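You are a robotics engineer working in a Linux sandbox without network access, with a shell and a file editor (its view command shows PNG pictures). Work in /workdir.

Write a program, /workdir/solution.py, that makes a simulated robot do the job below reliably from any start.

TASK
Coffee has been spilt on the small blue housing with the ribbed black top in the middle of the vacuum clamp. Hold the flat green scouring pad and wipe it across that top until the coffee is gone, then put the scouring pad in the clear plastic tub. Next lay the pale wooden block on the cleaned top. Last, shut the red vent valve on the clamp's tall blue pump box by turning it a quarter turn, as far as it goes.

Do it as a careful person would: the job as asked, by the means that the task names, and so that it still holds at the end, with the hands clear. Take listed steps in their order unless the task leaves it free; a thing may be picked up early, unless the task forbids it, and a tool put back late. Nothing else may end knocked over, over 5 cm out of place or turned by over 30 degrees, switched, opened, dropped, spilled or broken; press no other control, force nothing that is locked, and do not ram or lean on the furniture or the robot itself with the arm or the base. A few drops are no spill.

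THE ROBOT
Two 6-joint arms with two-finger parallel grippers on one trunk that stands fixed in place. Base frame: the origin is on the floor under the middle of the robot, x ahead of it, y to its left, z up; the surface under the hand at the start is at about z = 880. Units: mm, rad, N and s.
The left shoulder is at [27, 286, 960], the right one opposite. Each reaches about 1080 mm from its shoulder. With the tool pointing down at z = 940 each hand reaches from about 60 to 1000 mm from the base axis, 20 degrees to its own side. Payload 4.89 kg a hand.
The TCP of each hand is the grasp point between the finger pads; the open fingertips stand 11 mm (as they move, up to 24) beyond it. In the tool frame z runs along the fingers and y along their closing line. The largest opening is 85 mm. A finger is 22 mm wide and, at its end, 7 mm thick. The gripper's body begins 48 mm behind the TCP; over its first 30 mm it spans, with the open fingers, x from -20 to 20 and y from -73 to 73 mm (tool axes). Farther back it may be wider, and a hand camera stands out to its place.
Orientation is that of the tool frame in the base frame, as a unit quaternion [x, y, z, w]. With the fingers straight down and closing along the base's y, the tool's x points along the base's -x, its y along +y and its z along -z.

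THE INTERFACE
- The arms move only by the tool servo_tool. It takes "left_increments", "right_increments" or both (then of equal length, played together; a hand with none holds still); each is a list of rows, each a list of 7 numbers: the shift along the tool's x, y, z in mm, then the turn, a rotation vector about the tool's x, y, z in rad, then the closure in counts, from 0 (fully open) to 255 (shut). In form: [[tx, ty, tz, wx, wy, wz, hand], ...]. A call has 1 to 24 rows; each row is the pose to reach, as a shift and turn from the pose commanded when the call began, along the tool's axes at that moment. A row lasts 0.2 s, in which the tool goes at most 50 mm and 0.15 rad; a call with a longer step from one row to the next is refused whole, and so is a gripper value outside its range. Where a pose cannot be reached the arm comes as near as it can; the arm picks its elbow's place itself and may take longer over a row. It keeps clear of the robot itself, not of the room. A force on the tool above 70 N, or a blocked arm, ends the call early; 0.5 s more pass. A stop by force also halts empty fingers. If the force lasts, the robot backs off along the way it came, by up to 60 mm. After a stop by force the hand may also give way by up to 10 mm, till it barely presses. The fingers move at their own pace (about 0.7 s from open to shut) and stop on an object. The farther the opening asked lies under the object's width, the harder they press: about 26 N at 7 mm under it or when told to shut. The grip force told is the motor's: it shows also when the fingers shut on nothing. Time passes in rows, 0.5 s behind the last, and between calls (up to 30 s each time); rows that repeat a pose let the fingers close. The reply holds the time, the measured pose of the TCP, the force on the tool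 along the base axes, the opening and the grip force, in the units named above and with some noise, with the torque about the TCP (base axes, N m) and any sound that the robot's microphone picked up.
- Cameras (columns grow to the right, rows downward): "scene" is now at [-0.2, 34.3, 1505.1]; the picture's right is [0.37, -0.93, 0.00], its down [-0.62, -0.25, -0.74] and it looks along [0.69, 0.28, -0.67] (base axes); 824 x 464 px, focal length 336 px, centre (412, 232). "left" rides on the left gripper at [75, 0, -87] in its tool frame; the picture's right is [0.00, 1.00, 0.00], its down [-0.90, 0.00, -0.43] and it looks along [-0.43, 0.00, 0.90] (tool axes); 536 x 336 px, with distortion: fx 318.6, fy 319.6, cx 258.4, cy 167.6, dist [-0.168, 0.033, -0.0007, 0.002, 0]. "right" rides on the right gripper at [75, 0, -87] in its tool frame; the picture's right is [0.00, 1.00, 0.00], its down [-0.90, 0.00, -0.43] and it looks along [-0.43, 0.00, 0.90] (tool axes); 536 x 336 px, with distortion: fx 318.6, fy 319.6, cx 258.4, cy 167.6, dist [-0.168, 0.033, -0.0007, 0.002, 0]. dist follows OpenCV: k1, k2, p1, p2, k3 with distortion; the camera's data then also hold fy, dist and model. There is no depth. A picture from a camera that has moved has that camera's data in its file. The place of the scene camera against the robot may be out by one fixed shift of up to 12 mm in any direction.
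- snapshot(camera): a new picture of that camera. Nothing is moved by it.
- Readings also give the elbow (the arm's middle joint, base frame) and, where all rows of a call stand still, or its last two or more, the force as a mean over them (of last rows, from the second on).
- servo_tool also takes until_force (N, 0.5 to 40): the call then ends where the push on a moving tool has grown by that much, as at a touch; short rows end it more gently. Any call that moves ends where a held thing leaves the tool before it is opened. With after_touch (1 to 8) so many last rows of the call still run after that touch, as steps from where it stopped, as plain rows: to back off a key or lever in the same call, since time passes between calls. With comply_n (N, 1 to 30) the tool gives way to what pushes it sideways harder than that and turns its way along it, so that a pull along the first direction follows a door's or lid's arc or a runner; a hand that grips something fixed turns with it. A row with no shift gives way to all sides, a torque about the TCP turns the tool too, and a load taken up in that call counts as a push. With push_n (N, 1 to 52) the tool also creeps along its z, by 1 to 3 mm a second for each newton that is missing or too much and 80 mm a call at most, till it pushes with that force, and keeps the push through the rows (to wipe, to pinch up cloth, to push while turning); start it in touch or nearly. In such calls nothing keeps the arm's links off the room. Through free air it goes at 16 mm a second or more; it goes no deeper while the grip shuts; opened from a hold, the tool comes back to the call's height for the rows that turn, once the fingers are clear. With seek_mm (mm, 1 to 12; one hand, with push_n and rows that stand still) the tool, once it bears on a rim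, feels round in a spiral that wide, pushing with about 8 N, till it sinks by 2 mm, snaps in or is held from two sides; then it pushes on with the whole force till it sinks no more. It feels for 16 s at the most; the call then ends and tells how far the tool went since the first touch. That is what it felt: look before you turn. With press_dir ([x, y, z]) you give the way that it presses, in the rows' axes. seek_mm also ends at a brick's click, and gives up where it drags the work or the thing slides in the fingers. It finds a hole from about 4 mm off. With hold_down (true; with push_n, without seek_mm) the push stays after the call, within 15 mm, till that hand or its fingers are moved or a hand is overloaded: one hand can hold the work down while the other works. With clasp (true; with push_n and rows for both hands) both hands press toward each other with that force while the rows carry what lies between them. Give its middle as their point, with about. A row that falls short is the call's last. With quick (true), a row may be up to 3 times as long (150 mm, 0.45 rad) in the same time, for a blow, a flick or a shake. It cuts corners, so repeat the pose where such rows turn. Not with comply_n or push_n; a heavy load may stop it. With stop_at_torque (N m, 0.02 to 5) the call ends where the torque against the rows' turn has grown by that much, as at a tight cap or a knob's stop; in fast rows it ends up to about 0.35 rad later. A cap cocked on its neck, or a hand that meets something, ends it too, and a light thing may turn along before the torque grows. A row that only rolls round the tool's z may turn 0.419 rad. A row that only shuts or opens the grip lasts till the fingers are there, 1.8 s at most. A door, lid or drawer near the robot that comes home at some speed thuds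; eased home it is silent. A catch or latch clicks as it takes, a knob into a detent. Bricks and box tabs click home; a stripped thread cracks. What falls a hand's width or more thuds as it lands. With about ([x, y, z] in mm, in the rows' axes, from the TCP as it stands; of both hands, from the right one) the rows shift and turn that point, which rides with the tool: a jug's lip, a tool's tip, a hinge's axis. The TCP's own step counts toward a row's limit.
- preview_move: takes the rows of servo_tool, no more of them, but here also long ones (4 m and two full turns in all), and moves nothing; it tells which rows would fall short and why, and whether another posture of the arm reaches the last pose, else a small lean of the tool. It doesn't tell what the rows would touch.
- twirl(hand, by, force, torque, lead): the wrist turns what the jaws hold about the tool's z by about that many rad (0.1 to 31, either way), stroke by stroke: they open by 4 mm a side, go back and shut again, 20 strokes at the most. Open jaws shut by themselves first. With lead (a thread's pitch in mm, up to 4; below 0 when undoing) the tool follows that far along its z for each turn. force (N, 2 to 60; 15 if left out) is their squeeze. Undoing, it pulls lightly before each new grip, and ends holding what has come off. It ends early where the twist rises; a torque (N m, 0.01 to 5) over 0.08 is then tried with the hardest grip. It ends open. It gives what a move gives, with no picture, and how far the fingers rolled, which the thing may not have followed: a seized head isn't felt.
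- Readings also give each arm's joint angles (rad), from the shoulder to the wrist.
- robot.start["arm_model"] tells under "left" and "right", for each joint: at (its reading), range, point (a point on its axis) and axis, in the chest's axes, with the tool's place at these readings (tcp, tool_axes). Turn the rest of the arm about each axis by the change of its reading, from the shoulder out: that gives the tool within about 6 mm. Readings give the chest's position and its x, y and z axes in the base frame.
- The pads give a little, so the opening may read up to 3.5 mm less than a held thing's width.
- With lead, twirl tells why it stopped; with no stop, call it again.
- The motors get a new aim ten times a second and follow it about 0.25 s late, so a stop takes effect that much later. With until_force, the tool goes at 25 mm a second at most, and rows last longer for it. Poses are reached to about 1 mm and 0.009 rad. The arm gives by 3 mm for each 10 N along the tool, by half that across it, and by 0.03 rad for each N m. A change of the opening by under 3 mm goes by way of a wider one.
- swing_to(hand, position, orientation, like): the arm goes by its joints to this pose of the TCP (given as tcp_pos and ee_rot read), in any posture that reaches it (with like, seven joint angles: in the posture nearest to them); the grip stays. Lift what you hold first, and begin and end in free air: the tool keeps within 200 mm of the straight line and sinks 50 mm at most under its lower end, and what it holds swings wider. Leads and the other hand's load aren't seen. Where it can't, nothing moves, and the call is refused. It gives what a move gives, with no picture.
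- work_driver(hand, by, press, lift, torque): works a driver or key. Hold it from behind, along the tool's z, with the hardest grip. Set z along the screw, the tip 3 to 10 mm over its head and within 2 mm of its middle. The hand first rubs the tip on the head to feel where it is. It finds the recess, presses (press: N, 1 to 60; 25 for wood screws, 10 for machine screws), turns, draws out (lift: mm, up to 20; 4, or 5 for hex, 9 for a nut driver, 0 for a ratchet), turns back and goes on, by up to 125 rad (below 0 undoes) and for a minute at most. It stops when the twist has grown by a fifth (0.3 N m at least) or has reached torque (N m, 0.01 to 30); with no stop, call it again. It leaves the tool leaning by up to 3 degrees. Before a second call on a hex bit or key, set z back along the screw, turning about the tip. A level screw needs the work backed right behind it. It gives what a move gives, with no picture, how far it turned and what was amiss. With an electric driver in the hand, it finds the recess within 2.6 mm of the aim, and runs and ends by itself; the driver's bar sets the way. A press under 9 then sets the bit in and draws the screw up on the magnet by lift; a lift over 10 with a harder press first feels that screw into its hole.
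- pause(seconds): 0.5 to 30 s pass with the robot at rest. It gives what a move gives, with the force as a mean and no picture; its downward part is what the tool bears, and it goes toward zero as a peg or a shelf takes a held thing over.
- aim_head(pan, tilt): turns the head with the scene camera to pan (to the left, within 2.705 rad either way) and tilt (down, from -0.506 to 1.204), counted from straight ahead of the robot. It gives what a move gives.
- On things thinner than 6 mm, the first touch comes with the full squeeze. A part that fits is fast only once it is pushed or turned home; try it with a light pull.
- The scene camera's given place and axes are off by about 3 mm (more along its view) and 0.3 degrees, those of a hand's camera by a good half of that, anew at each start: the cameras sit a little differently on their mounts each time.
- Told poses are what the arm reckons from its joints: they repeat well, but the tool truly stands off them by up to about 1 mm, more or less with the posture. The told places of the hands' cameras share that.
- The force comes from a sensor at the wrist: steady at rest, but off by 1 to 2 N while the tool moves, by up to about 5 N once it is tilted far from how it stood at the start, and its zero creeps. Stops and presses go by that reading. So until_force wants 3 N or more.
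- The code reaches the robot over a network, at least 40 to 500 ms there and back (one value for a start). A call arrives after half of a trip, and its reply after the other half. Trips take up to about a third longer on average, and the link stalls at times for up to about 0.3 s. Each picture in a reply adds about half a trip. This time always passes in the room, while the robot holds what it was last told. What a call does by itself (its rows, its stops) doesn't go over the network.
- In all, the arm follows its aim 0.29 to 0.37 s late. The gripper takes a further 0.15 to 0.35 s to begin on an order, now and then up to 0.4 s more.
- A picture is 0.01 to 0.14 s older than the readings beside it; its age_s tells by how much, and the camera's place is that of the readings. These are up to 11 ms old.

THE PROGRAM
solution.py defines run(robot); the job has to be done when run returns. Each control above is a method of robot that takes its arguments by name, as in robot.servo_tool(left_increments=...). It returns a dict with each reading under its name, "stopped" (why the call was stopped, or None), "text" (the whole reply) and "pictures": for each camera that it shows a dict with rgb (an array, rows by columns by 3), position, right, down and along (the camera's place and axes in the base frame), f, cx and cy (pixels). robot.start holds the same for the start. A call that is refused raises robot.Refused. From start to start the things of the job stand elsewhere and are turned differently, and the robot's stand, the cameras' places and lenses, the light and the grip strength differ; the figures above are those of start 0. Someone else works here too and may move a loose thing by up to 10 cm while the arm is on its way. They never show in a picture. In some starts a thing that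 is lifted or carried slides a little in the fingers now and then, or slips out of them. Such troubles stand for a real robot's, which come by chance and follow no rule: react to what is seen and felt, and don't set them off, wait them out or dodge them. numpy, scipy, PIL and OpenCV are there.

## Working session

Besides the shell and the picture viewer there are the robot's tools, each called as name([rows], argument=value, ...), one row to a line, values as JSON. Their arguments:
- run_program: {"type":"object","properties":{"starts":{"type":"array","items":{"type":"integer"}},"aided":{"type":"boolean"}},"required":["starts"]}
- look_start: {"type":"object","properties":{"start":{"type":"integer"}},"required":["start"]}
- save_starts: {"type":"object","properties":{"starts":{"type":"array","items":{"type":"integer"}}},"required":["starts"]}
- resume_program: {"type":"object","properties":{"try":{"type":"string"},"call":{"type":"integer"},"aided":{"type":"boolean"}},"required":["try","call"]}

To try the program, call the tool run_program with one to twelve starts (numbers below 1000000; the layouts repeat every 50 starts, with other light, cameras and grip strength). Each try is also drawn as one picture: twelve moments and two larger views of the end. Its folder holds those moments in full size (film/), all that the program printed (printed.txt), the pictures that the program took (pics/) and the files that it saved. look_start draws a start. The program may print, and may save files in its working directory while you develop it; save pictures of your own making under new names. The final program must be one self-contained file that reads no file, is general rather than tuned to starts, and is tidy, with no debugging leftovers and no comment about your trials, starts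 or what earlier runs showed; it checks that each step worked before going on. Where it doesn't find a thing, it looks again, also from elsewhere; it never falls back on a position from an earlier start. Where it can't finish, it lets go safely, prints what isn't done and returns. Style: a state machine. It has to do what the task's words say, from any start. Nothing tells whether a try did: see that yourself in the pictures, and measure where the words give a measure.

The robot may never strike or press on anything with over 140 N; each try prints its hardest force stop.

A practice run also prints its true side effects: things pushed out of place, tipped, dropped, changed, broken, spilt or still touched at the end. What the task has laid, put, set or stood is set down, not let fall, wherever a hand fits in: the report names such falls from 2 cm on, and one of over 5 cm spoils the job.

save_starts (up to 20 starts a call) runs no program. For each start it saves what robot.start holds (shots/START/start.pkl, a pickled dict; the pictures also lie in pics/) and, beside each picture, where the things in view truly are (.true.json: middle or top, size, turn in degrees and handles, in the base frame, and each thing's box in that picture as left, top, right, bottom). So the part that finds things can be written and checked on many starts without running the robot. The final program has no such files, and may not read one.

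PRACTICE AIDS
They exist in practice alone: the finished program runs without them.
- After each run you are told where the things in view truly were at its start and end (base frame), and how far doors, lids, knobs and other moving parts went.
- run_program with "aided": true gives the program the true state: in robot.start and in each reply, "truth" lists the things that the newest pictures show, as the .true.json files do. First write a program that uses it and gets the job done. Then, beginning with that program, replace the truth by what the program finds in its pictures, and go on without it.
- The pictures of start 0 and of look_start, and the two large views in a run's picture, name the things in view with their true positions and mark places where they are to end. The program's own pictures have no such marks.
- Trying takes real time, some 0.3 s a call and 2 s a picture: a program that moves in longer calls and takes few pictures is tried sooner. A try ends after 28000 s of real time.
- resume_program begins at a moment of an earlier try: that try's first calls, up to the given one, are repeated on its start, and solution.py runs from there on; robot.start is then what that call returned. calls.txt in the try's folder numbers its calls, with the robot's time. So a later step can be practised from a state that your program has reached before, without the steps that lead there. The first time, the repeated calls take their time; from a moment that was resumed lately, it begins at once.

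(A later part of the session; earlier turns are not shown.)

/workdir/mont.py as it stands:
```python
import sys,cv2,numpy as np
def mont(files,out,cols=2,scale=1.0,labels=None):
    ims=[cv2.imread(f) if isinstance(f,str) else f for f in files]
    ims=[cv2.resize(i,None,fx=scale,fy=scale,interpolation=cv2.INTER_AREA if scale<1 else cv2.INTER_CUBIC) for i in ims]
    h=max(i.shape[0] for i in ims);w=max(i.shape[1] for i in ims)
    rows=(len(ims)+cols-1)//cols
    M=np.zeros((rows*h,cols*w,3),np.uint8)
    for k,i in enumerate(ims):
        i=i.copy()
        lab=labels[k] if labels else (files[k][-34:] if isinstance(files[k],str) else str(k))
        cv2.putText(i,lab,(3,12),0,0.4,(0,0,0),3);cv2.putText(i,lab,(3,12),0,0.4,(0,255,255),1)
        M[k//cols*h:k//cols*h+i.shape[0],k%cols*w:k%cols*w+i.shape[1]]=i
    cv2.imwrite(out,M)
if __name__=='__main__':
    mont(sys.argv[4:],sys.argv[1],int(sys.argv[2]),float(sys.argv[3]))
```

run_program(starts=[52,54,57,59,62,67,72,73,76,81,88,89], aided=true)

```text
start 52: the program ran to its end; ended at 25 s after 18 calls; force stops 0; side effects: scourer was laid on the spill, not wiped over it; picture: runs/015_start52/film.png
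truly, at the start (base frame, mm): scouring pad middle [542.0, 144.0, 885.0], turned 103.0 degrees; plastic drip tub middle [565.0, 362.0, 905.0], turned 84.0 degrees; pine offcut middle [845.0, 88.0, 898.0], turned -158.0 degrees; vacuum clamp pod top [508.0, -160.0, 965.0], turned -90.0 degrees; vacuum clamp vent valve middle [773.0, -210.0, 1061.0], turned to 90.0 degrees (shut 0.0, open 90.0); vacuum clamp switch middle [333.0, -80.0, 916.0], slid to 0.0 (shut 0.0, open 14.0); cabinet hinge arm middle [761.0, 350.0, 904.0], turned to -0.0 degrees (shut 0.0, open 100.0); cabinet hinge middle [761.0, 385.0, 891.0], turned -90.0 degrees
truly, at the end (base frame, mm): scouring pad middle [542.0, 144.0, 885.0], turned 103.0 degrees; plastic drip tub middle [565.0, 362.0, 905.0], turned 84.0 degrees; pine offcut middle [845.0, 88.0, 898.0], turned -158.0 degrees; vacuum clamp pod top [508.0, -160.0, 965.0], turned -90.0 degrees; vacuum clamp vent valve middle [773.0, -210.0, 1061.0], turned to 90.0 degrees (shut 0.0, open 90.0); cabinet hinge arm middle [833.0, 351.0, 904.0], turned to -0.0 degrees (shut 0.0, open 100.0); cabinet hinge arm middle [761.0, 350.0, 904.0], turned to -0.0 degrees (shut 0.0, open 100.0); cabinet hinge arm middle [905.0, 351.0, 904.0], turned to -0.0 degrees (shut 0.0, open 100.0); vacuum clamp plug middle [947.0, -230.0, 1000.0], turned -90.0 degrees; cabinet hinge middle [833.0, 386.0, 891.0], turned -91.0 degrees; vacuum clamp cord middle [893.0, -200.0, 903.0]; cabinet hinge middle [761.0, 385.0, 891.0], turned -90.0 degrees; cabinet hinge middle [905.0, 386.0, 891.0], turned -90.0 degrees; cabinet hinge arm middle [834.0, 450.0, 904.0], turned to -0.0 degrees (shut 0.0, open 100.0); cabinet hinge arm middle [762.0, 451.0, 904.0], turned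 to -0.0 degrees (shut 0.0, open 100.0); vacuum clamp switch middle [333.0, -80.0, 916.0], slid to 0.0 (shut 0.0, open 14.0)
truly, parts that move: vacuum clamp vent valve turns from 0 (shut) to 90 (open) degrees: 90 at the start, 90 to 90 on the way, 90 at the end; vacuum clamp switch slides from 0 (shut) to 14 (open) mm: 0 at the start, 0 to 0 on the way, 0 at the end; cabinet hinge arm turns from 0 (shut) to 100 (open) degrees: -0 at the start, -0 to -0 on the way, -0 at the end; cabinet hinge arm turns from 0 (shut) to 100 (open) degrees: -0 at the start, -0 to -0 on the way, -0 at the end; cabinet hinge arm turns from 0 (shut) to 100 (open) degrees: -0 at the start, -0 to -0 on the way, -0 at the end; cabinet hinge arm turns from 0 (shut) to 100 (open) degrees: -0 at the start, -0 to -0 on the way, -0 at the end; cabinet hinge arm turns from 0 (shut) to 100 (open) degrees: -0 at the start, -0 to -0 on the way, -0 at the end; cabinet hinge arm turns from 0 (shut) to 100 (open) degrees: -0 at the start, -0 to -0 on the way, -0 at the end

start 54: the program ran to its end; ended at 28 s after 18 calls; force stops 0; side effects: scourer was laid on the spill, not wiped over it; picture: runs/015_start54/film.png
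truly, at the start (base frame, mm): scouring pad middle [320.0, 163.0, 885.0], turned 90.0 degrees; plastic drip tub middle [572.0, 186.0, 905.0], turned 155.0 degrees; pine offcut middle [417.0, 50.0, 898.0], turned 87.0 degrees; vacuum clamp pod top [508.0, -260.0, 965.0], turned -90.0 degrees; vacuum clamp vent valve middle [773.0, -310.0, 1061.0], turned to 90.0 degrees (shut 0.0, open 90.0); vacuum clamp switch middle [333.0, -180.0, 916.0], slid to 0.0 (shut 0.0, open 14.0)
truly, at the end (base frame, mm): scouring pad middle [320.0, 163.0, 885.0], turned 90.0 degrees; plastic drip tub middle [572.0, 186.0, 905.0], turned 155.0 degrees; pine offcut middle [417.0, 50.0, 898.0], turned 87.0 degrees; vacuum clamp pod top [508.0, -260.0, 965.0], turned -90.0 degrees; vacuum clamp vent valve middle [773.0, -310.0, 1061.0], turned to 90.0 degrees (shut 0.0, open 90.0); vacuum clamp switch middle [333.0, -180.0, 916.0], slid to 0.0 (shut 0.0, open 14.0); bare fibreboard door middle [508.0, -774.0, 925.0], turned -88.0 degrees; bare fibreboard door middle [508.0, -772.0, 907.0], turned -89.0 degrees; cabinet hinge arm middle [761.0, 250.0, 904.0], turned to -0.0 degrees (shut 0.0, open 100.0)
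truly, parts that move: vacuum clamp vent valve turns from 0 (shut) to 90 (open) degrees: 90 at the start, 90 to 90 on the way, 90 at the end; vacuum clamp switch slides from 0 (shut) to 14 (open) mm: 0 at the start, 0 to 0 on the way, 0 at the end; cabinet hinge arm turns from 0 (shut) to 100 (open) degrees: -0 at the start, -0 to -0 on the way, -0 at the end; cabinet hinge arm turns from 0 (shut) to 100 (open) degrees: -0 at the start, -0 to -0 on the way, -0 at the end; cabinet hinge arm turns from 0 (shut) to 100 (open) degrees: -0 at the start, -0 to -0 on the way, -0 at the end; cabinet hinge arm turns from 0 (shut) to 100 (open) degrees: -0 at the start, -0 to -0 on the way, -0 at the end; cabinet hinge arm turns from 0 (shut) to 100 (open) degrees: -0 at the start, -0 to -0 on the way, -0 at the end; cabinet hinge arm turns from 0 (shut) to 100 (open) degrees: -0 at the start, -0 to -0 on the way, -0 at the end

start 57: the program ran to its end; ended at 24 s after 18 calls; force stops 0; side effects: scourer was laid on the spill, not wiped over it; picture: runs/015_start57/film.png
truly, at the start (base frame, mm): scouring pad middle [353.0, 15.0, 885.0], turned -141.0 degrees; plastic drip tub middle [450.0, 387.0, 905.0], turned 166.0 degrees; pine offcut middle [365.0, 223.0, 898.0], turned 153.0 degrees; vacuum clamp pod top [458.0, -210.0, 965.0], turned -90.0 degrees; vacuum clamp vent valve middle [723.0, -260.0, 1061.0], turned to 90.0 degrees (shut 0.0, open 90.0); vacuum clamp switch middle [283.0, -130.0, 916.0], slid to 0.0 (shut 0.0, open 14.0); cabinet hinge arm middle [712.0, 299.0, 904.0], turned to -0.0 degrees (shut 0.0, open 100.0)
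truly, at the end (base frame, mm): scouring pad middle [353.0, 15.0, 885.0], turned -141.0 degrees; plastic drip tub middle [450.0, 387.0, 905.0], turned 166.0 degrees; pine offcut middle [365.0, 223.0, 898.0], turned 153.0 degrees; vacuum clamp pod top [458.0, -210.0, 965.0], turned -90.0 degrees; vacuum clamp vent valve middle [723.0, -260.0, 1061.0], turned to 90.0 degrees (shut 0.0, open 90.0); vacuum clamp switch middle [283.0, -130.0, 916.0], slid to 0.0 (shut 0.0, open 14.0); cabinet hinge arm middle [712.0, 299.0, 904.0], turned to -0.0 degrees (shut 0.0, open 100.0); cabinet hinge middle [711.0, 334.0, 891.0], turned -90.0 degrees; bare fibreboard door middle [458.0, -724.0, 925.0], turned -88.0 degrees; cabinet hinge arm middle [712.0, 400.0, 904.0], turned to -0.0 degrees (shut 0.0, open 100.0); bare fibreboard door middle [458.0, -722.0, 907.0], turned -89.0 degrees
truly, parts that move: vacuum clamp vent valve turns from 0 (shut) to 90 (open) degrees: 90 at the start, 90 to 90 on the way, 90 at the end; vacuum clamp switch slides from 0 (shut) to 14 (open) mm: 0 at the start, 0 to 0 on the way, 0 at the end; cabinet hinge arm turns from 0 (shut) to 100 (open) degrees: -0 at the start, -0 to -0 on the way, -0 at the end; cabinet hinge arm turns from 0 (shut) to 100 (open) degrees: -0 at the start, -0 to -0 on the way, -0 at the end; cabinet hinge arm turns from 0 (shut) to 100 (open) degrees: -0 at the start, -0 to -0 on the way, -0 at the end; cabinet hinge arm turns from 0 (shut) to 100 (open) degrees: -0 at the start, -0 to -0 on the way, -0 at the end; cabinet hinge arm turns from 0 (shut) to 100 (open) degrees: -0 at the start, -0 to -0 on the way, -0 at the end; cabinet hinge arm turns from 0 (shut) to 100 (open) degrees: -0 at the start, -0 to -0 on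 the way, -0 at the end

start 59: the program ran to its end; ended at 21 s after 18 calls; force stops 0; side effects: scourer was laid on the spill, not wiped over it; picture: runs/015_start59/film.png
truly, at the start (base frame, mm): scouring pad middle [419.0, 343.0, 885.0], turned 83.0 degrees; plastic drip tub middle [669.0, 131.0, 905.0], turned 177.0 degrees; pine offcut middle [517.0, 88.0, 898.0], turned -84.0 degrees; vacuum clamp pod top [508.0, -210.0, 965.0], turned -90.0 degrees; vacuum clamp vent valve middle [773.0, -260.0, 1061.0], turned to 90.0 degrees (shut 0.0, open 90.0); vacuum clamp switch middle [333.0, -130.0, 916.0], slid to 0.0 (shut 0.0, open 14.0)
truly, at the end (base frame, mm): scouring pad middle [419.0, 343.0, 885.0], turned 83.0 degrees; plastic drip tub middle [669.0, 131.0, 905.0], turned 177.0 degrees; pine offcut middle [517.0, 88.0, 898.0], turned -84.0 degrees; vacuum clamp pod top [508.0, -210.0, 965.0], turned -90.0 degrees; vacuum clamp vent valve middle [773.0, -260.0, 1061.0], turned to 90.0 degrees (shut 0.0, open 90.0); vacuum clamp switch middle [333.0, -130.0, 916.0], slid to 0.0 (shut 0.0, open 14.0); cabinet hinge arm middle [762.0, 299.0, 904.0], turned to -0.0 degrees (shut 0.0, open 100.0); cabinet hinge middle [761.0, 334.0, 891.0], turned -90.0 degrees; cabinet hinge arm middle [833.0, 301.0, 904.0], turned to -0.0 degrees (shut 0.0, open 100.0); bare fibreboard door middle [508.0, -724.0, 925.0], turned -88.0 degrees; cabinet hinge arm middle [762.0, 400.0, 904.0], turned to -0.0 degrees (shut 0.0, open 100.0); bare fibreboard door middle [508.0, -722.0, 907.0], turned -89.0 degrees
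truly, parts that move: vacuum clamp vent valve turns from 0 (shut) to 90 (open) degrees: 90 at the start, 90 to 90 on the way, 90 at the end; vacuum clamp switch slides from 0 (shut) to 14 (open) mm: 0 at the start, 0 to 0 on the way, 0 at the end; cabinet hinge arm turns from 0 (shut) to 100 (open) degrees: -0 at the start, -0 to -0 on the way, -0 at the end; cabinet hinge arm turns from 0 (shut) to 100 (open) degrees: -0 at the start, -0 to -0 on the way, -0 at the end; cabinet hinge arm turns from 0 (shut) to 100 (open) degrees: -0 at the start, -0 to -0 on the way, -0 at the end; cabinet hinge arm turns from 0 (shut) to 100 (open) degrees: -0 at the start, -0 to -0 on the way, -0 at the end; cabinet hinge arm turns from 0 (shut) to 100 (open) degrees: -0 at the start, -0 to -0 on the way, -0 at the end; cabinet hinge arm turns from 0 (shut) to 100 (open) degrees: -0 at the start, -0 to -0 on the way, -0 at the end

start 62: the program ran to its end; ended at 23 s after 18 calls; force stops 0; side effects: scourer was laid on the spill, not wiped over it; picture: runs/015_start62/film.png
truly, at the start (base frame, mm): scouring pad middle [391.0, 111.0, 885.0], turned -103.0 degrees; plastic drip tub middle [426.0, 315.0, 905.0], turned -159.0 degrees; pine offcut middle [790.0, -76.0, 898.0], turned -5.0 degrees; vacuum clamp pod top [458.0, -260.0, 965.0], turned -90.0 degrees; vacuum clamp vent valve middle [723.0, -310.0, 1061.0], turned to 90.0 degrees (shut 0.0, open 90.0); vacuum clamp switch middle [283.0, -180.0, 916.0], slid to 0.0 (shut 0.0, open 14.0); cabinet hinge arm middle [711.0, 250.0, 904.0], turned to -0.0 degrees (shut 0.0, open 100.0); cabinet hinge middle [711.0, 285.0, 891.0], turned -90.0 degrees
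truly, at the end (base frame, mm): scouring pad middle [391.0, 111.0, 885.0], turned -103.0 degrees; plastic drip tub middle [426.0, 315.0, 905.0], turned -159.0 degrees; pine offcut middle [790.0, -76.0, 898.0], turned -5.0 degrees; vacuum clamp pod top [458.0, -260.0, 965.0], turned -90.0 degrees; vacuum clamp vent valve middle [723.0, -310.0, 1061.0], turned to 90.0 degrees (shut 0.0, open 90.0); vacuum clamp plug middle [897.0, -330.0, 1000.0], turned -90.0 degrees; vacuum clamp cord middle [843.0, -300.0, 903.0]; cabinet hinge arm middle [783.0, 251.0, 904.0], turned to -0.0 degrees (shut 0.0, open 100.0); cabinet hinge arm middle [711.0, 250.0, 904.0], turned to -0.0 degrees (shut 0.0, open 100.0); cabinet hinge arm middle [856.0, 251.0, 904.0], turned to -0.0 degrees (shut 0.0, open 100.0); cabinet hinge middle [783.0, 286.0, 891.0], turned -91.0 degrees; cabinet hinge middle [711.0, 285.0, 891.0], turned -90.0 degrees; cabinet hinge middle [855.0, 286.0, 891.0], turned -90.0 degrees; vacuum clamp switch middle [283.0, -180.0, 916.0], slid to 0.0 (shut 0.0, open 14.0); bare fibreboard door middle [458.0, -774.0, 925.0], turned -88.0 degrees; cabinet hinge arm middle [784.0, 350.0, 904.0], turned to -0.0 degrees (shut 0.0, open 100.0)
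truly, parts that move: vacuum clamp vent valve turns from 0 (shut) to 90 (open) degrees: 90 at the start, 90 to 90 on the way, 90 at the end; vacuum clamp switch slides from 0 (shut) to 14 (open) mm: 0 at the start, 0 to 0 on the way, 0 at the end; cabinet hinge arm turns from 0 (shut) to 100 (open) degrees: -0 at the start, -0 to -0 on the way, -0 at the end; cabinet hinge arm turns from 0 (shut) to 100 (open) degrees: -0 at the start, -0 to -0 on the way, -0 at the end; cabinet hinge arm turns from 0 (shut) to 100 (open) degrees: -0 at the start, -0 to -0 on the way, -0 at the end; cabinet hinge arm turns from 0 (shut) to 100 (open) degrees: -0 at the start, -0 to -0 on the way, -0 at the end; cabinet hinge arm turns from 0 (shut) to 100 (open) degrees: -0 at the start, -0 to -0 on the way, -0 at the end; cabinet hinge arm turns from 0 (shut) to 100 (open) degrees: -0 at the start, -0 to -0 on the way, -0 at the end

start 67: the program ran to its end; ended at 23 s after 18 calls; force stops 0; side effects: scourer was laid on the spill, not wiped over it; picture: runs/015_start67/film.png
truly, at the start (base frame, mm): scouring pad middle [270.0, 92.0, 885.0], turned 90.0 degrees; plastic drip tub middle [495.0, 362.0, 905.0], turned -11.0 degrees; pine offcut middle [431.0, 110.0, 898.0], turned 51.0 degrees; vacuum clamp pod top [458.0, -260.0, 965.0], turned -90.0 degrees; vacuum clamp vent valve middle [723.0, -310.0, 1061.0], turned to 90.0 degrees (shut 0.0, open 90.0); vacuum clamp switch middle [283.0, -180.0, 916.0], slid to 0.0 (shut 0.0, open 14.0)
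truly, at the end (base frame, mm): scouring pad middle [270.0, 92.0, 885.0], turned 90.0 degrees; plastic drip tub middle [495.0, 362.0, 905.0], turned -11.0 degrees; pine offcut middle [431.0, 110.0, 898.0], turned 51.0 degrees; vacuum clamp pod top [458.0, -260.0, 965.0], turned -90.0 degrees; vacuum clamp vent valve middle [723.0, -310.0, 1061.0], turned to 90.0 degrees (shut 0.0, open 90.0); vacuum clamp switch middle [283.0, -180.0, 916.0], slid to 0.0 (shut 0.0, open 14.0); cabinet hinge arm middle [711.0, 250.0, 904.0], turned to -0.0 degrees (shut 0.0, open 100.0); cabinet hinge middle [711.0, 285.0, 891.0], turned -90.0 degrees; cabinet hinge arm middle [712.0, 350.0, 904.0], turned to -0.0 degrees (shut 0.0, open 100.0); bare fibreboard door middle [458.0, -774.0, 925.0], turned -88.0 degrees; cabinet hinge middle [711.0, 385.0, 891.0], turned -89.0 degrees; bare fibreboard door middle [458.0, -772.0, 907.0], turned -89.0 degrees; cabinet hinge middle [783.0, 286.0, 891.0], turned -91.0 degrees
truly, parts that move: vacuum clamp vent valve turns from 0 (shut) to 90 (open) degrees: 90 at the start, 90 to 90 on the way, 90 at the end; vacuum clamp switch slides from 0 (shut) to 14 (open) mm: 0 at the start, 0 to 0 on the way, 0 at the end; cabinet hinge arm turns from 0 (shut) to 100 (open) degrees: -0 at the start, -0 to -0 on the way, -0 at the end; cabinet hinge arm turns from 0 (shut) to 100 (open) degrees: -0 at the start, -0 to -0 on the way, -0 at the end; cabinet hinge arm turns from 0 (shut) to 100 (open) degrees: -0 at the start, -0 to -0 on the way, -0 at the end; cabinet hinge arm turns from 0 (shut) to 100 (open) degrees: -0 at the start, -0 to -0 on the way, -0 at the end; cabinet hinge arm turns from 0 (shut) to 100 (open) degrees: -0 at the start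, -0 to -0 on the way, -0 at the end; cabinet hinge arm turns from 0 (shut) to 100 (open) degrees: -0 at the start, -0 to -0 on the way, -0 at the end

start 72: the program ran to its end; ended at 26 s after 18 calls; force stops 0; side effects: scourer was laid on the spill, not wiped over it; picture: runs/015_start72/film.png
truly, at the start (base frame, mm): scouring pad middle [439.0, 262.0, 885.0], turned 104.0 degrees; plastic drip tub middle [322.0, 463.0, 905.0], turned 44.0 degrees; pine offcut middle [689.0, 137.0, 898.0], turned -111.0 degrees; vacuum clamp pod top [458.0, -160.0, 965.0], turned -90.0 degrees; vacuum clamp vent valve middle [723.0, -210.0, 1061.0], turned to 90.0 degrees (shut 0.0, open 90.0); vacuum clamp switch middle [283.0, -80.0, 916.0], slid to 0.0 (shut 0.0, open 14.0)
truly, at the end (base frame, mm): scouring pad middle [439.0, 262.0, 885.0], turned 104.0 degrees; plastic drip tub middle [322.0, 463.0, 905.0], turned 44.0 degrees; pine offcut middle [689.0, 137.0, 898.0], turned -111.0 degrees; vacuum clamp pod top [458.0, -160.0, 965.0], turned -90.0 degrees; vacuum clamp vent valve middle [723.0, -210.0, 1061.0], turned to 90.0 degrees (shut 0.0, open 90.0); cabinet hinge arm middle [712.0, 349.0, 904.0], turned to -0.0 degrees (shut 0.0, open 100.0); cabinet hinge arm middle [783.0, 351.0, 904.0], turned to -0.0 degrees (shut 0.0, open 100.0); cabinet hinge middle [711.0, 384.0, 891.0], turned -90.0 degrees; cabinet hinge middle [783.0, 386.0, 891.0], turned -91.0 degrees; cabinet hinge arm middle [856.0, 350.0, 904.0], turned to -0.0 degrees (shut 0.0, open 100.0); cabinet hinge arm middle [712.0, 450.0, 904.0], turned to -0.0 degrees (shut 0.0, open 100.0); cabinet hinge middle [856.0, 385.0, 891.0], turned -90.0 degrees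; cabinet hinge arm middle [784.0, 450.0, 904.0], turned to -0.0 degrees (shut 0.0, open 100.0); hinge tray middle [783.0, 460.0, 900.0], turned -90.0 degrees; cabinet hinge middle [711.0, 485.0, 891.0], turned -89.0 degrees; cabinet hinge arm middle [855.0, 450.0, 904.0], turned to -0.0 degrees (shut 0.0, open 100.0)
truly, parts that move: vacuum clamp vent valve turns from 0 (shut) to 90 (open) degrees: 90 at the start, 90 to 90 on the way, 90 at the end; vacuum clamp switch slides from 0 (shut) to 14 (open) mm: 0 at the start, 0 to 0 on the way, 0 at the end; cabinet hinge arm turns from 0 (shut) to 100 (open) degrees: -0 at the start, -0 to -0 on the way, -0 at the end; cabinet hinge arm turns from 0 (shut) to 100 (open) degrees: -0 at the start, -0 to -0 on the way, -0 at the end; cabinet hinge arm turns from 0 (shut) to 100 (open) degrees: -0 at the start, -0 to -0 on the way, -0 at the end; cabinet hinge arm turns from 0 (shut) to 100 (open) degrees: -0 at the start, -0 to -0 on the way, -0 at the end; cabinet hinge arm turns from 0 (shut) to 100 (open) degrees: -0 at the start, -0 to -0 on the way, -0 at the end; cabinet hinge arm turns from 0 (shut) to 100 (open) degrees: -0 at the start, -0 to -0 on the way, -0 at the end

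start 73: the program ran to its end; ended at 25 s after 18 calls; force stops 0; side effects: scourer was laid on the spill, not wiped over it; picture: runs/015_start73/film.png
truly, at the start (base frame, mm): scouring pad middle [347.0, 408.0, 885.0], turned 96.0 degrees; plastic drip tub middle [545.0, 523.0, 905.0], turned 2.0 degrees; pine offcut middle [412.0, 181.0, 898.0], turned 77.0 degrees; vacuum clamp pod top [458.0, -210.0, 965.0], turned -90.0 degrees; vacuum clamp vent valve middle [723.0, -260.0, 1061.0], turned to 90.0 degrees (shut 0.0, open 90.0); vacuum clamp switch middle [283.0, -130.0, 916.0], slid to 0.0 (shut 0.0, open 14.0); screw box middle [797.0, 540.0, 1367.0], turned -93.0 degrees; cabinet hinge arm middle [711.0, 300.0, 904.0], turned to -0.0 degrees (shut 0.0, open 100.0); cabinet hinge middle [711.0, 335.0, 891.0], turned -90.0 degrees; cabinet hinge arm middle [712.0, 400.0, 904.0], turned to -0.0 degrees (shut 0.0, open 100.0)
truly, at the end (base frame, mm): scouring pad middle [347.0, 408.0, 885.0], turned 96.0 degrees; plastic drip tub middle [545.0, 523.0, 905.0], turned 2.0 degrees; pine offcut middle [412.0, 181.0, 898.0], turned 77.0 degrees; vacuum clamp pod top [458.0, -210.0, 965.0], turned -90.0 degrees; vacuum clamp vent valve middle [723.0, -260.0, 1061.0], turned to 90.0 degrees (shut 0.0, open 90.0); vacuum clamp switch middle [283.0, -130.0, 916.0], slid to 0.0 (shut 0.0, open 14.0); cabinet hinge arm middle [711.0, 300.0, 904.0], turned to -0.0 degrees (shut 0.0, open 100.0); cabinet hinge middle [711.0, 335.0, 891.0], turned -90.0 degrees; cabinet hinge arm middle [712.0, 400.0, 904.0], turned to -0.0 degrees (shut 0.0, open 100.0); bare fibreboard door middle [458.0, -724.0, 925.0], turned -88.0 degrees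; cabinet hinge arm middle [783.0, 301.0, 904.0], turned to -0.0 degrees (shut 0.0, open 100.0); bare fibreboard door middle [458.0, -722.0, 907.0], turned -89.0 degrees; cabinet hinge middle [711.0, 435.0, 891.0], turned -89.0 degrees
truly, parts that move: vacuum clamp vent valve turns from 0 (shut) to 90 (open) degrees: 90 at the start, 90 to 90 on the way, 90 at the end; vacuum clamp switch slides from 0 (shut) to 14 (open) mm: 0 at the start, 0 to 0 on the way, 0 at the end; cabinet hinge arm turns from 0 (shut) to 100 (open) degrees: -0 at the start, -0 to -0 on the way, -0 at the end; cabinet hinge arm turns from 0 (shut) to 100 (open) degrees: -0 at the start, -0 to -0 on the way, -0 at the end; cabinet hinge arm turns from 0 (shut) to 100 (open) degrees: -0 at the start, -0 to -0 on the way, -0 at the end; cabinet hinge arm turns from 0 (shut) to 100 (open) degrees: -0 at the start, -0 to -0 on the way, -0 at the end; cabinet hinge arm turns from 0 (shut) to 100 (open) degrees: -0 at the start, -0 to -0 on the way, -0 at the end; cabinet hinge arm turns from 0 (shut) to 100 (open) degrees: -0 at the start, -0 to -0 on the way, -0 at the end

start 76: the program ran to its end; ended at 24 s after 18 calls; force stops 0; side effects: scourer was laid on the spill, not wiped over it; picture: runs/015_start76/film.png
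truly, at the start (base frame, mm): scouring pad middle [340.0, 439.0, 885.0], turned -82.0 degrees; plastic drip tub middle [531.0, 674.0, 905.0], turned -157.0 degrees; pine offcut middle [584.0, 276.0, 898.0], turned 81.0 degrees; vacuum clamp pod top [508.0, -160.0, 965.0], turned -90.0 degrees; vacuum clamp vent valve middle [773.0, -210.0, 1061.0], turned to 90.0 degrees (shut 0.0, open 90.0); vacuum clamp switch middle [333.0, -80.0, 916.0], slid to 0.0 (shut 0.0, open 14.0)
truly, at the end (base frame, mm): scouring pad middle [340.0, 439.0, 885.0], turned -82.0 degrees; plastic drip tub middle [531.0, 674.0, 905.0], turned -157.0 degrees; pine offcut middle [584.0, 276.0, 898.0], turned 81.0 degrees; vacuum clamp pod top [508.0, -160.0, 965.0], turned -90.0 degrees; vacuum clamp vent valve middle [773.0, -210.0, 1061.0], turned to 90.0 degrees (shut 0.0, open 90.0); cabinet hinge arm middle [762.0, 349.0, 904.0], turned to -0.0 degrees (shut 0.0, open 100.0); cabinet hinge middle [761.0, 384.0, 891.0], turned -90.0 degrees; cabinet hinge arm middle [762.0, 450.0, 904.0], turned to -0.0 degrees (shut 0.0, open 100.0); cabinet hinge arm middle [833.0, 351.0, 904.0], turned to -0.0 degrees (shut 0.0, open 100.0); cabinet hinge middle [761.0, 485.0, 891.0], turned -89.0 degrees; cabinet hinge middle [833.0, 386.0, 891.0], turned -91.0 degrees; cabinet hinge arm middle [834.0, 450.0, 904.0], turned to -0.0 degrees (shut 0.0, open 100.0); hinge tray middle [833.0, 460.0, 900.0], turned -90.0 degrees; cabinet hinge arm middle [762.0, 550.0, 904.0], turned to -0.0 degrees (shut 0.0, open 100.0); cabinet hinge middle [833.0, 485.0, 891.0], turned -89.0 degrees; cabinet hinge arm middle [906.0, 350.0, 904.0], turned to -0.0 degrees (shut 0.0, open 100.0)
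truly, parts that move: vacuum clamp vent valve turns from 0 (shut) to 90 (open) degrees: 90 at the start, 90 to 90 on the way, 90 at the end; vacuum clamp switch slides from 0 (shut) to 14 (open) mm: 0 at the start, 0 to 0 on the way, 0 at the end; cabinet hinge arm turns from 0 (shut) to 100 (open) degrees: -0 at the start, -0 to -0 on the way, -0 at the end; cabinet hinge arm turns from 0 (shut) to 100 (open) degrees: -0 at the start, -0 to -0 on the way, -0 at the end; cabinet hinge arm turns from 0 (shut) to 100 (open) degrees: -0 at the start, -0 to -0 on the way, -0 at the end; cabinet hinge arm turns from 0 (shut) to 100 (open) degrees: -0 at the start, -0 to -0 on the way, -0 at the end; cabinet hinge arm turns from 0 (shut) to 100 (open) degrees: -0 at the start, -0 to -0 on the way, -0 at the end; cabinet hinge arm turns from 0 (shut) to 100 (open) degrees: -0 at the start, -0 to -0 on the way, -0 at the end

start 81: the program ran to its end; ended at 25 s after 18 calls; force stops 0; side effects: scourer was laid on the spill, not wiped over it; picture: runs/015_start81/film.png
truly, at the start (base frame, mm): scouring pad middle [446.0, 203.0, 885.0], turned 64.0 degrees; plastic drip tub middle [534.0, 545.0, 905.0], turned 83.0 degrees; pine offcut middle [813.0, 116.0, 898.0], turned -7.0 degrees; vacuum clamp pod top [508.0, -260.0, 965.0], turned -90.0 degrees; vacuum clamp vent valve middle [773.0, -310.0, 1061.0], turned to 90.0 degrees (shut 0.0, open 90.0); vacuum clamp switch middle [333.0, -180.0, 916.0], slid to 0.0 (shut 0.0, open 14.0)
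truly, at the end (base frame, mm): scouring pad middle [446.0, 203.0, 885.0], turned 64.0 degrees; plastic drip tub middle [534.0, 545.0, 905.0], turned 83.0 degrees; pine offcut middle [813.0, 116.0, 898.0], turned -7.0 degrees; vacuum clamp pod top [508.0, -260.0, 965.0], turned -90.0 degrees; vacuum clamp vent valve middle [773.0, -310.0, 1061.0], turned to 90.0 degrees (shut 0.0, open 90.0); cabinet hinge arm middle [762.0, 249.0, 904.0], turned to -0.0 degrees (shut 0.0, open 100.0); cabinet hinge arm middle [833.0, 251.0, 904.0], turned to -0.0 degrees (shut 0.0, open 100.0); cabinet hinge arm middle [906.0, 250.0, 904.0], turned to -0.0 degrees (shut 0.0, open 100.0); cabinet hinge middle [761.0, 284.0, 891.0], turned -90.0 degrees; cabinet hinge middle [833.0, 286.0, 891.0], turned -91.0 degrees; cabinet hinge middle [906.0, 285.0, 891.0], turned -90.0 degrees; cabinet hinge arm middle [834.0, 350.0, 904.0], turned to -0.0 degrees (shut 0.0, open 100.0); cabinet hinge arm middle [762.0, 350.0, 904.0], turned to -0.0 degrees (shut 0.0, open 100.0); cabinet hinge arm middle [905.0, 350.0, 904.0], turned to -0.0 degrees (shut 0.0, open 100.0); hinge tray middle [833.0, 360.0, 900.0], turned -90.0 degrees; cabinet hinge middle [833.0, 385.0, 891.0], turned -89.0 degrees
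truly, parts that move: vacuum clamp vent valve turns from 0 (shut) to 90 (open) degrees: 90 at the start, 90 to 90 on the way, 90 at the end; vacuum clamp switch slides from 0 (shut) to 14 (open) mm: 0 at the start, 0 to 0 on the way, 0 at the end; cabinet hinge arm turns from 0 (shut) to 100 (open) degrees: -0 at the start, -0 to -0 on the way, -0 at the end; cabinet hinge arm turns from 0 (shut) to 100 (open) degrees: -0 at the start, -0 to -0 on the way, -0 at the end; cabinet hinge arm turns from 0 (shut) to 100 (open) degrees: -0 at the start, -0 to -0 on the way, -0 at the end; cabinet hinge arm turns from 0 (shut) to 100 (open) degrees: -0 at the start, -0 to -0 on the way, -0 at the end; cabinet hinge arm turns from 0 (shut) to 100 (open) degrees: -0 at the start, -0 to -0 on the way, -0 at the end; cabinet hinge arm turns from 0 (shut) to 100 (open) degrees: -0 at the start, -0 to -0 on the way, -0 at the end

start 88: the program ran to its end; ended at 23 s after 18 calls; force stops 0; side effects: scourer was laid on the spill, not wiped over it; picture: runs/015_start88/film.png
truly, at the start (base frame, mm): scouring pad middle [416.0, 95.0, 885.0], turned -162.0 degrees; plastic drip tub middle [574.0, 358.0, 905.0], turned -134.0 degrees; pine offcut middle [640.0, -35.0, 898.0], turned 101.0 degrees; vacuum clamp pod top [508.0, -260.0, 965.0], turned -90.0 degrees; vacuum clamp vent valve middle [773.0, -310.0, 1061.0], turned to 90.0 degrees (shut 0.0, open 90.0); vacuum clamp switch middle [333.0, -180.0, 916.0], slid to 0.0 (shut 0.0, open 14.0)
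truly, at the end (base frame, mm): scouring pad middle [416.0, 95.0, 885.0], turned -162.0 degrees; plastic drip tub middle [574.0, 358.0, 905.0], turned -134.0 degrees; pine offcut middle [640.0, -35.0, 898.0], turned 101.0 degrees; vacuum clamp pod top [508.0, -260.0, 965.0], turned -90.0 degrees; vacuum clamp vent valve middle [773.0, -310.0, 1061.0], turned to 90.0 degrees (shut 0.0, open 90.0); cabinet hinge arm middle [762.0, 249.0, 904.0], turned to -0.0 degrees (shut 0.0, open 100.0); vacuum clamp switch middle [333.0, -180.0, 916.0], slid to 0.0 (shut 0.0, open 14.0); cabinet hinge arm middle [833.0, 251.0, 904.0], turned to -0.0 degrees (shut 0.0, open 100.0); cabinet hinge middle [761.0, 284.0, 891.0], turned -90.0 degrees; cabinet hinge middle [833.0, 286.0, 891.0], turned -91.0 degrees; vacuum clamp cord middle [893.0, -301.0, 903.0]; bare fibreboard door middle [508.0, -774.0, 925.0], turned -88.0 degrees; cabinet hinge arm middle [906.0, 250.0, 904.0], turned to -0.0 degrees (shut 0.0, open 100.0); cabinet hinge arm middle [762.0, 350.0, 904.0], turned to -0.0 degrees (shut 0.0, open 100.0); vacuum clamp plug middle [947.0, -330.0, 1000.0], turned -90.0 degrees; bare fibreboard door middle [508.0, -772.0, 907.0], turned -89.0 degrees
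truly, parts that move: vacuum clamp vent valve turns from 0 (shut) to 90 (open) degrees: 90 at the start, 90 to 90 on the way, 90 at the end; vacuum clamp switch slides from 0 (shut) to 14 (open) mm: 0 at the start, 0 to 0 on the way, 0 at the end; cabinet hinge arm turns from 0 (shut) to 100 (open) degrees: -0 at the start, -0 to -0 on the way, -0 at the end; cabinet hinge arm turns from 0 (shut) to 100 (open) degrees: -0 at the start, -0 to -0 on the way, -0 at the end; cabinet hinge arm turns from 0 (shut) to 100 (open) degrees: -0 at the start, -0 to -0 on the way, -0 at the end; cabinet hinge arm turns from 0 (shut) to 100 (open) degrees: -0 at the start, -0 to -0 on the way, -0 at the end; cabinet hinge arm turns from 0 (shut) to 100 (open) degrees: -0 at the start, -0 to -0 on the way, -0 at the end; cabinet hinge arm turns from 0 (shut) to 100 (open) degrees: -0 at the start, -0 to -0 on the way, -0 at the end

start 89: the program ran to its end; ended at 23 s after 18 calls; force stops 0; side effects: scourer was laid on the spill, not wiped over it; picture: runs/015_start89/film.png
truly, at the start (base frame, mm): scouring pad middle [370.0, 52.0, 885.0], turned -130.0 degrees; plastic drip tub middle [536.0, 388.0, 905.0], turned 134.0 degrees; pine offcut middle [788.0, 10.0, 898.0], turned 142.0 degrees; vacuum clamp pod top [508.0, -260.0, 965.0], turned -90.0 degrees; vacuum clamp vent valve middle [773.0, -310.0, 1061.0], turned to 90.0 degrees (shut 0.0, open 90.0); vacuum clamp switch middle [333.0, -180.0, 916.0], slid to 0.0 (shut 0.0, open 14.0)
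truly, at the end (base frame, mm): scouring pad middle [370.0, 52.0, 885.0], turned -130.0 degrees; plastic drip tub middle [536.0, 388.0, 905.0], turned 134.0 degrees; pine offcut middle [788.0, 10.0, 898.0], turned 142.0 degrees; vacuum clamp pod top [508.0, -260.0, 965.0], turned -90.0 degrees; vacuum clamp vent valve middle [773.0, -310.0, 1061.0], turned to 90.0 degrees (shut 0.0, open 90.0); cabinet hinge arm middle [761.0, 250.0, 904.0], turned to -0.0 degrees (shut 0.0, open 100.0); cabinet hinge arm middle [833.0, 251.0, 904.0], turned to -0.0 degrees (shut 0.0, open 100.0); cabinet hinge arm middle [906.0, 251.0, 904.0], turned to -0.0 degrees (shut 0.0, open 100.0); cabinet hinge middle [761.0, 285.0, 891.0], turned -90.0 degrees; cabinet hinge middle [833.0, 286.0, 891.0], turned -91.0 degrees; cabinet hinge middle [905.0, 286.0, 891.0], turned -90.0 degrees; cabinet hinge arm middle [762.0, 351.0, 904.0], turned to -0.0 degrees (shut 0.0, open 100.0); vacuum clamp cord middle [893.0, -300.0, 903.0]; cabinet hinge arm middle [834.0, 350.0, 904.0], turned to -0.0 degrees (shut 0.0, open 100.0); vacuum clamp plug middle [947.0, -330.0, 1000.0], turned -90.0 degrees; hinge tray middle [833.0, 360.0, 900.0], turned -90.0 degrees
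truly, parts that move: vacuum clamp vent valve turns from 0 (shut) to 90 (open) degrees: 90 at the start, 90 to 90 on the way, 90 at the end; vacuum clamp switch slides from 0 (shut) to 14 (open) mm: 0 at the start, 0 to 0 on the way, 0 at the end; cabinet hinge arm turns from 0 (shut) to 100 (open) degrees: -0 at the start, -0 to -0 on the way, -0 at the end; cabinet hinge arm turns from 0 (shut) to 100 (open) degrees: -0 at the start, -0 to -0 on the way, -0 at the end; cabinet hinge arm turns from 0 (shut) to 100 (open) degrees: -0 at the start, -0 to -0 on the way, -0 at the end; cabinet hinge arm turns from 0 (shut) to 100 (open) degrees: -0 at the start, -0 to -0 on the way, -0 at the end; cabinet hinge arm turns from 0 (shut) to 100 (open) degrees: -0 at the start, -0 to -0 on the way, -0 at the end; cabinet hinge arm turns from 0 (shut) to 100 (open) degrees: -0 at the start, -0 to -0 on the way, -0 at the end
```

```bash
cd /workdir; python3 - <<'E'
import pickle,glob,cv2
from mont import mont
D={f.split('/')[1][9:]:pickle.load(open(f,'rb')) for f in sorted(glob.glob('runs/015*/data.pkl'))}
print(D.keys())
ims=[];lab=[]
for s,t in [('52','pod'),('52','inspect'),('52','block'),('54','pad'),('67','padlow'),('73','tub'),('62','block'),('81','block'),('76','inspect')]:
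    ims.append(D[s][t]['rgb'][:,:,::-1]);lab.append(s+t)
mont(ims,'/tmp/m.png',3,0.9,lab)
E
```

```text
dict_keys(['52', '54', '57', '59', '62', '67', '72', '73', '76', '81', '88', '89'])
```

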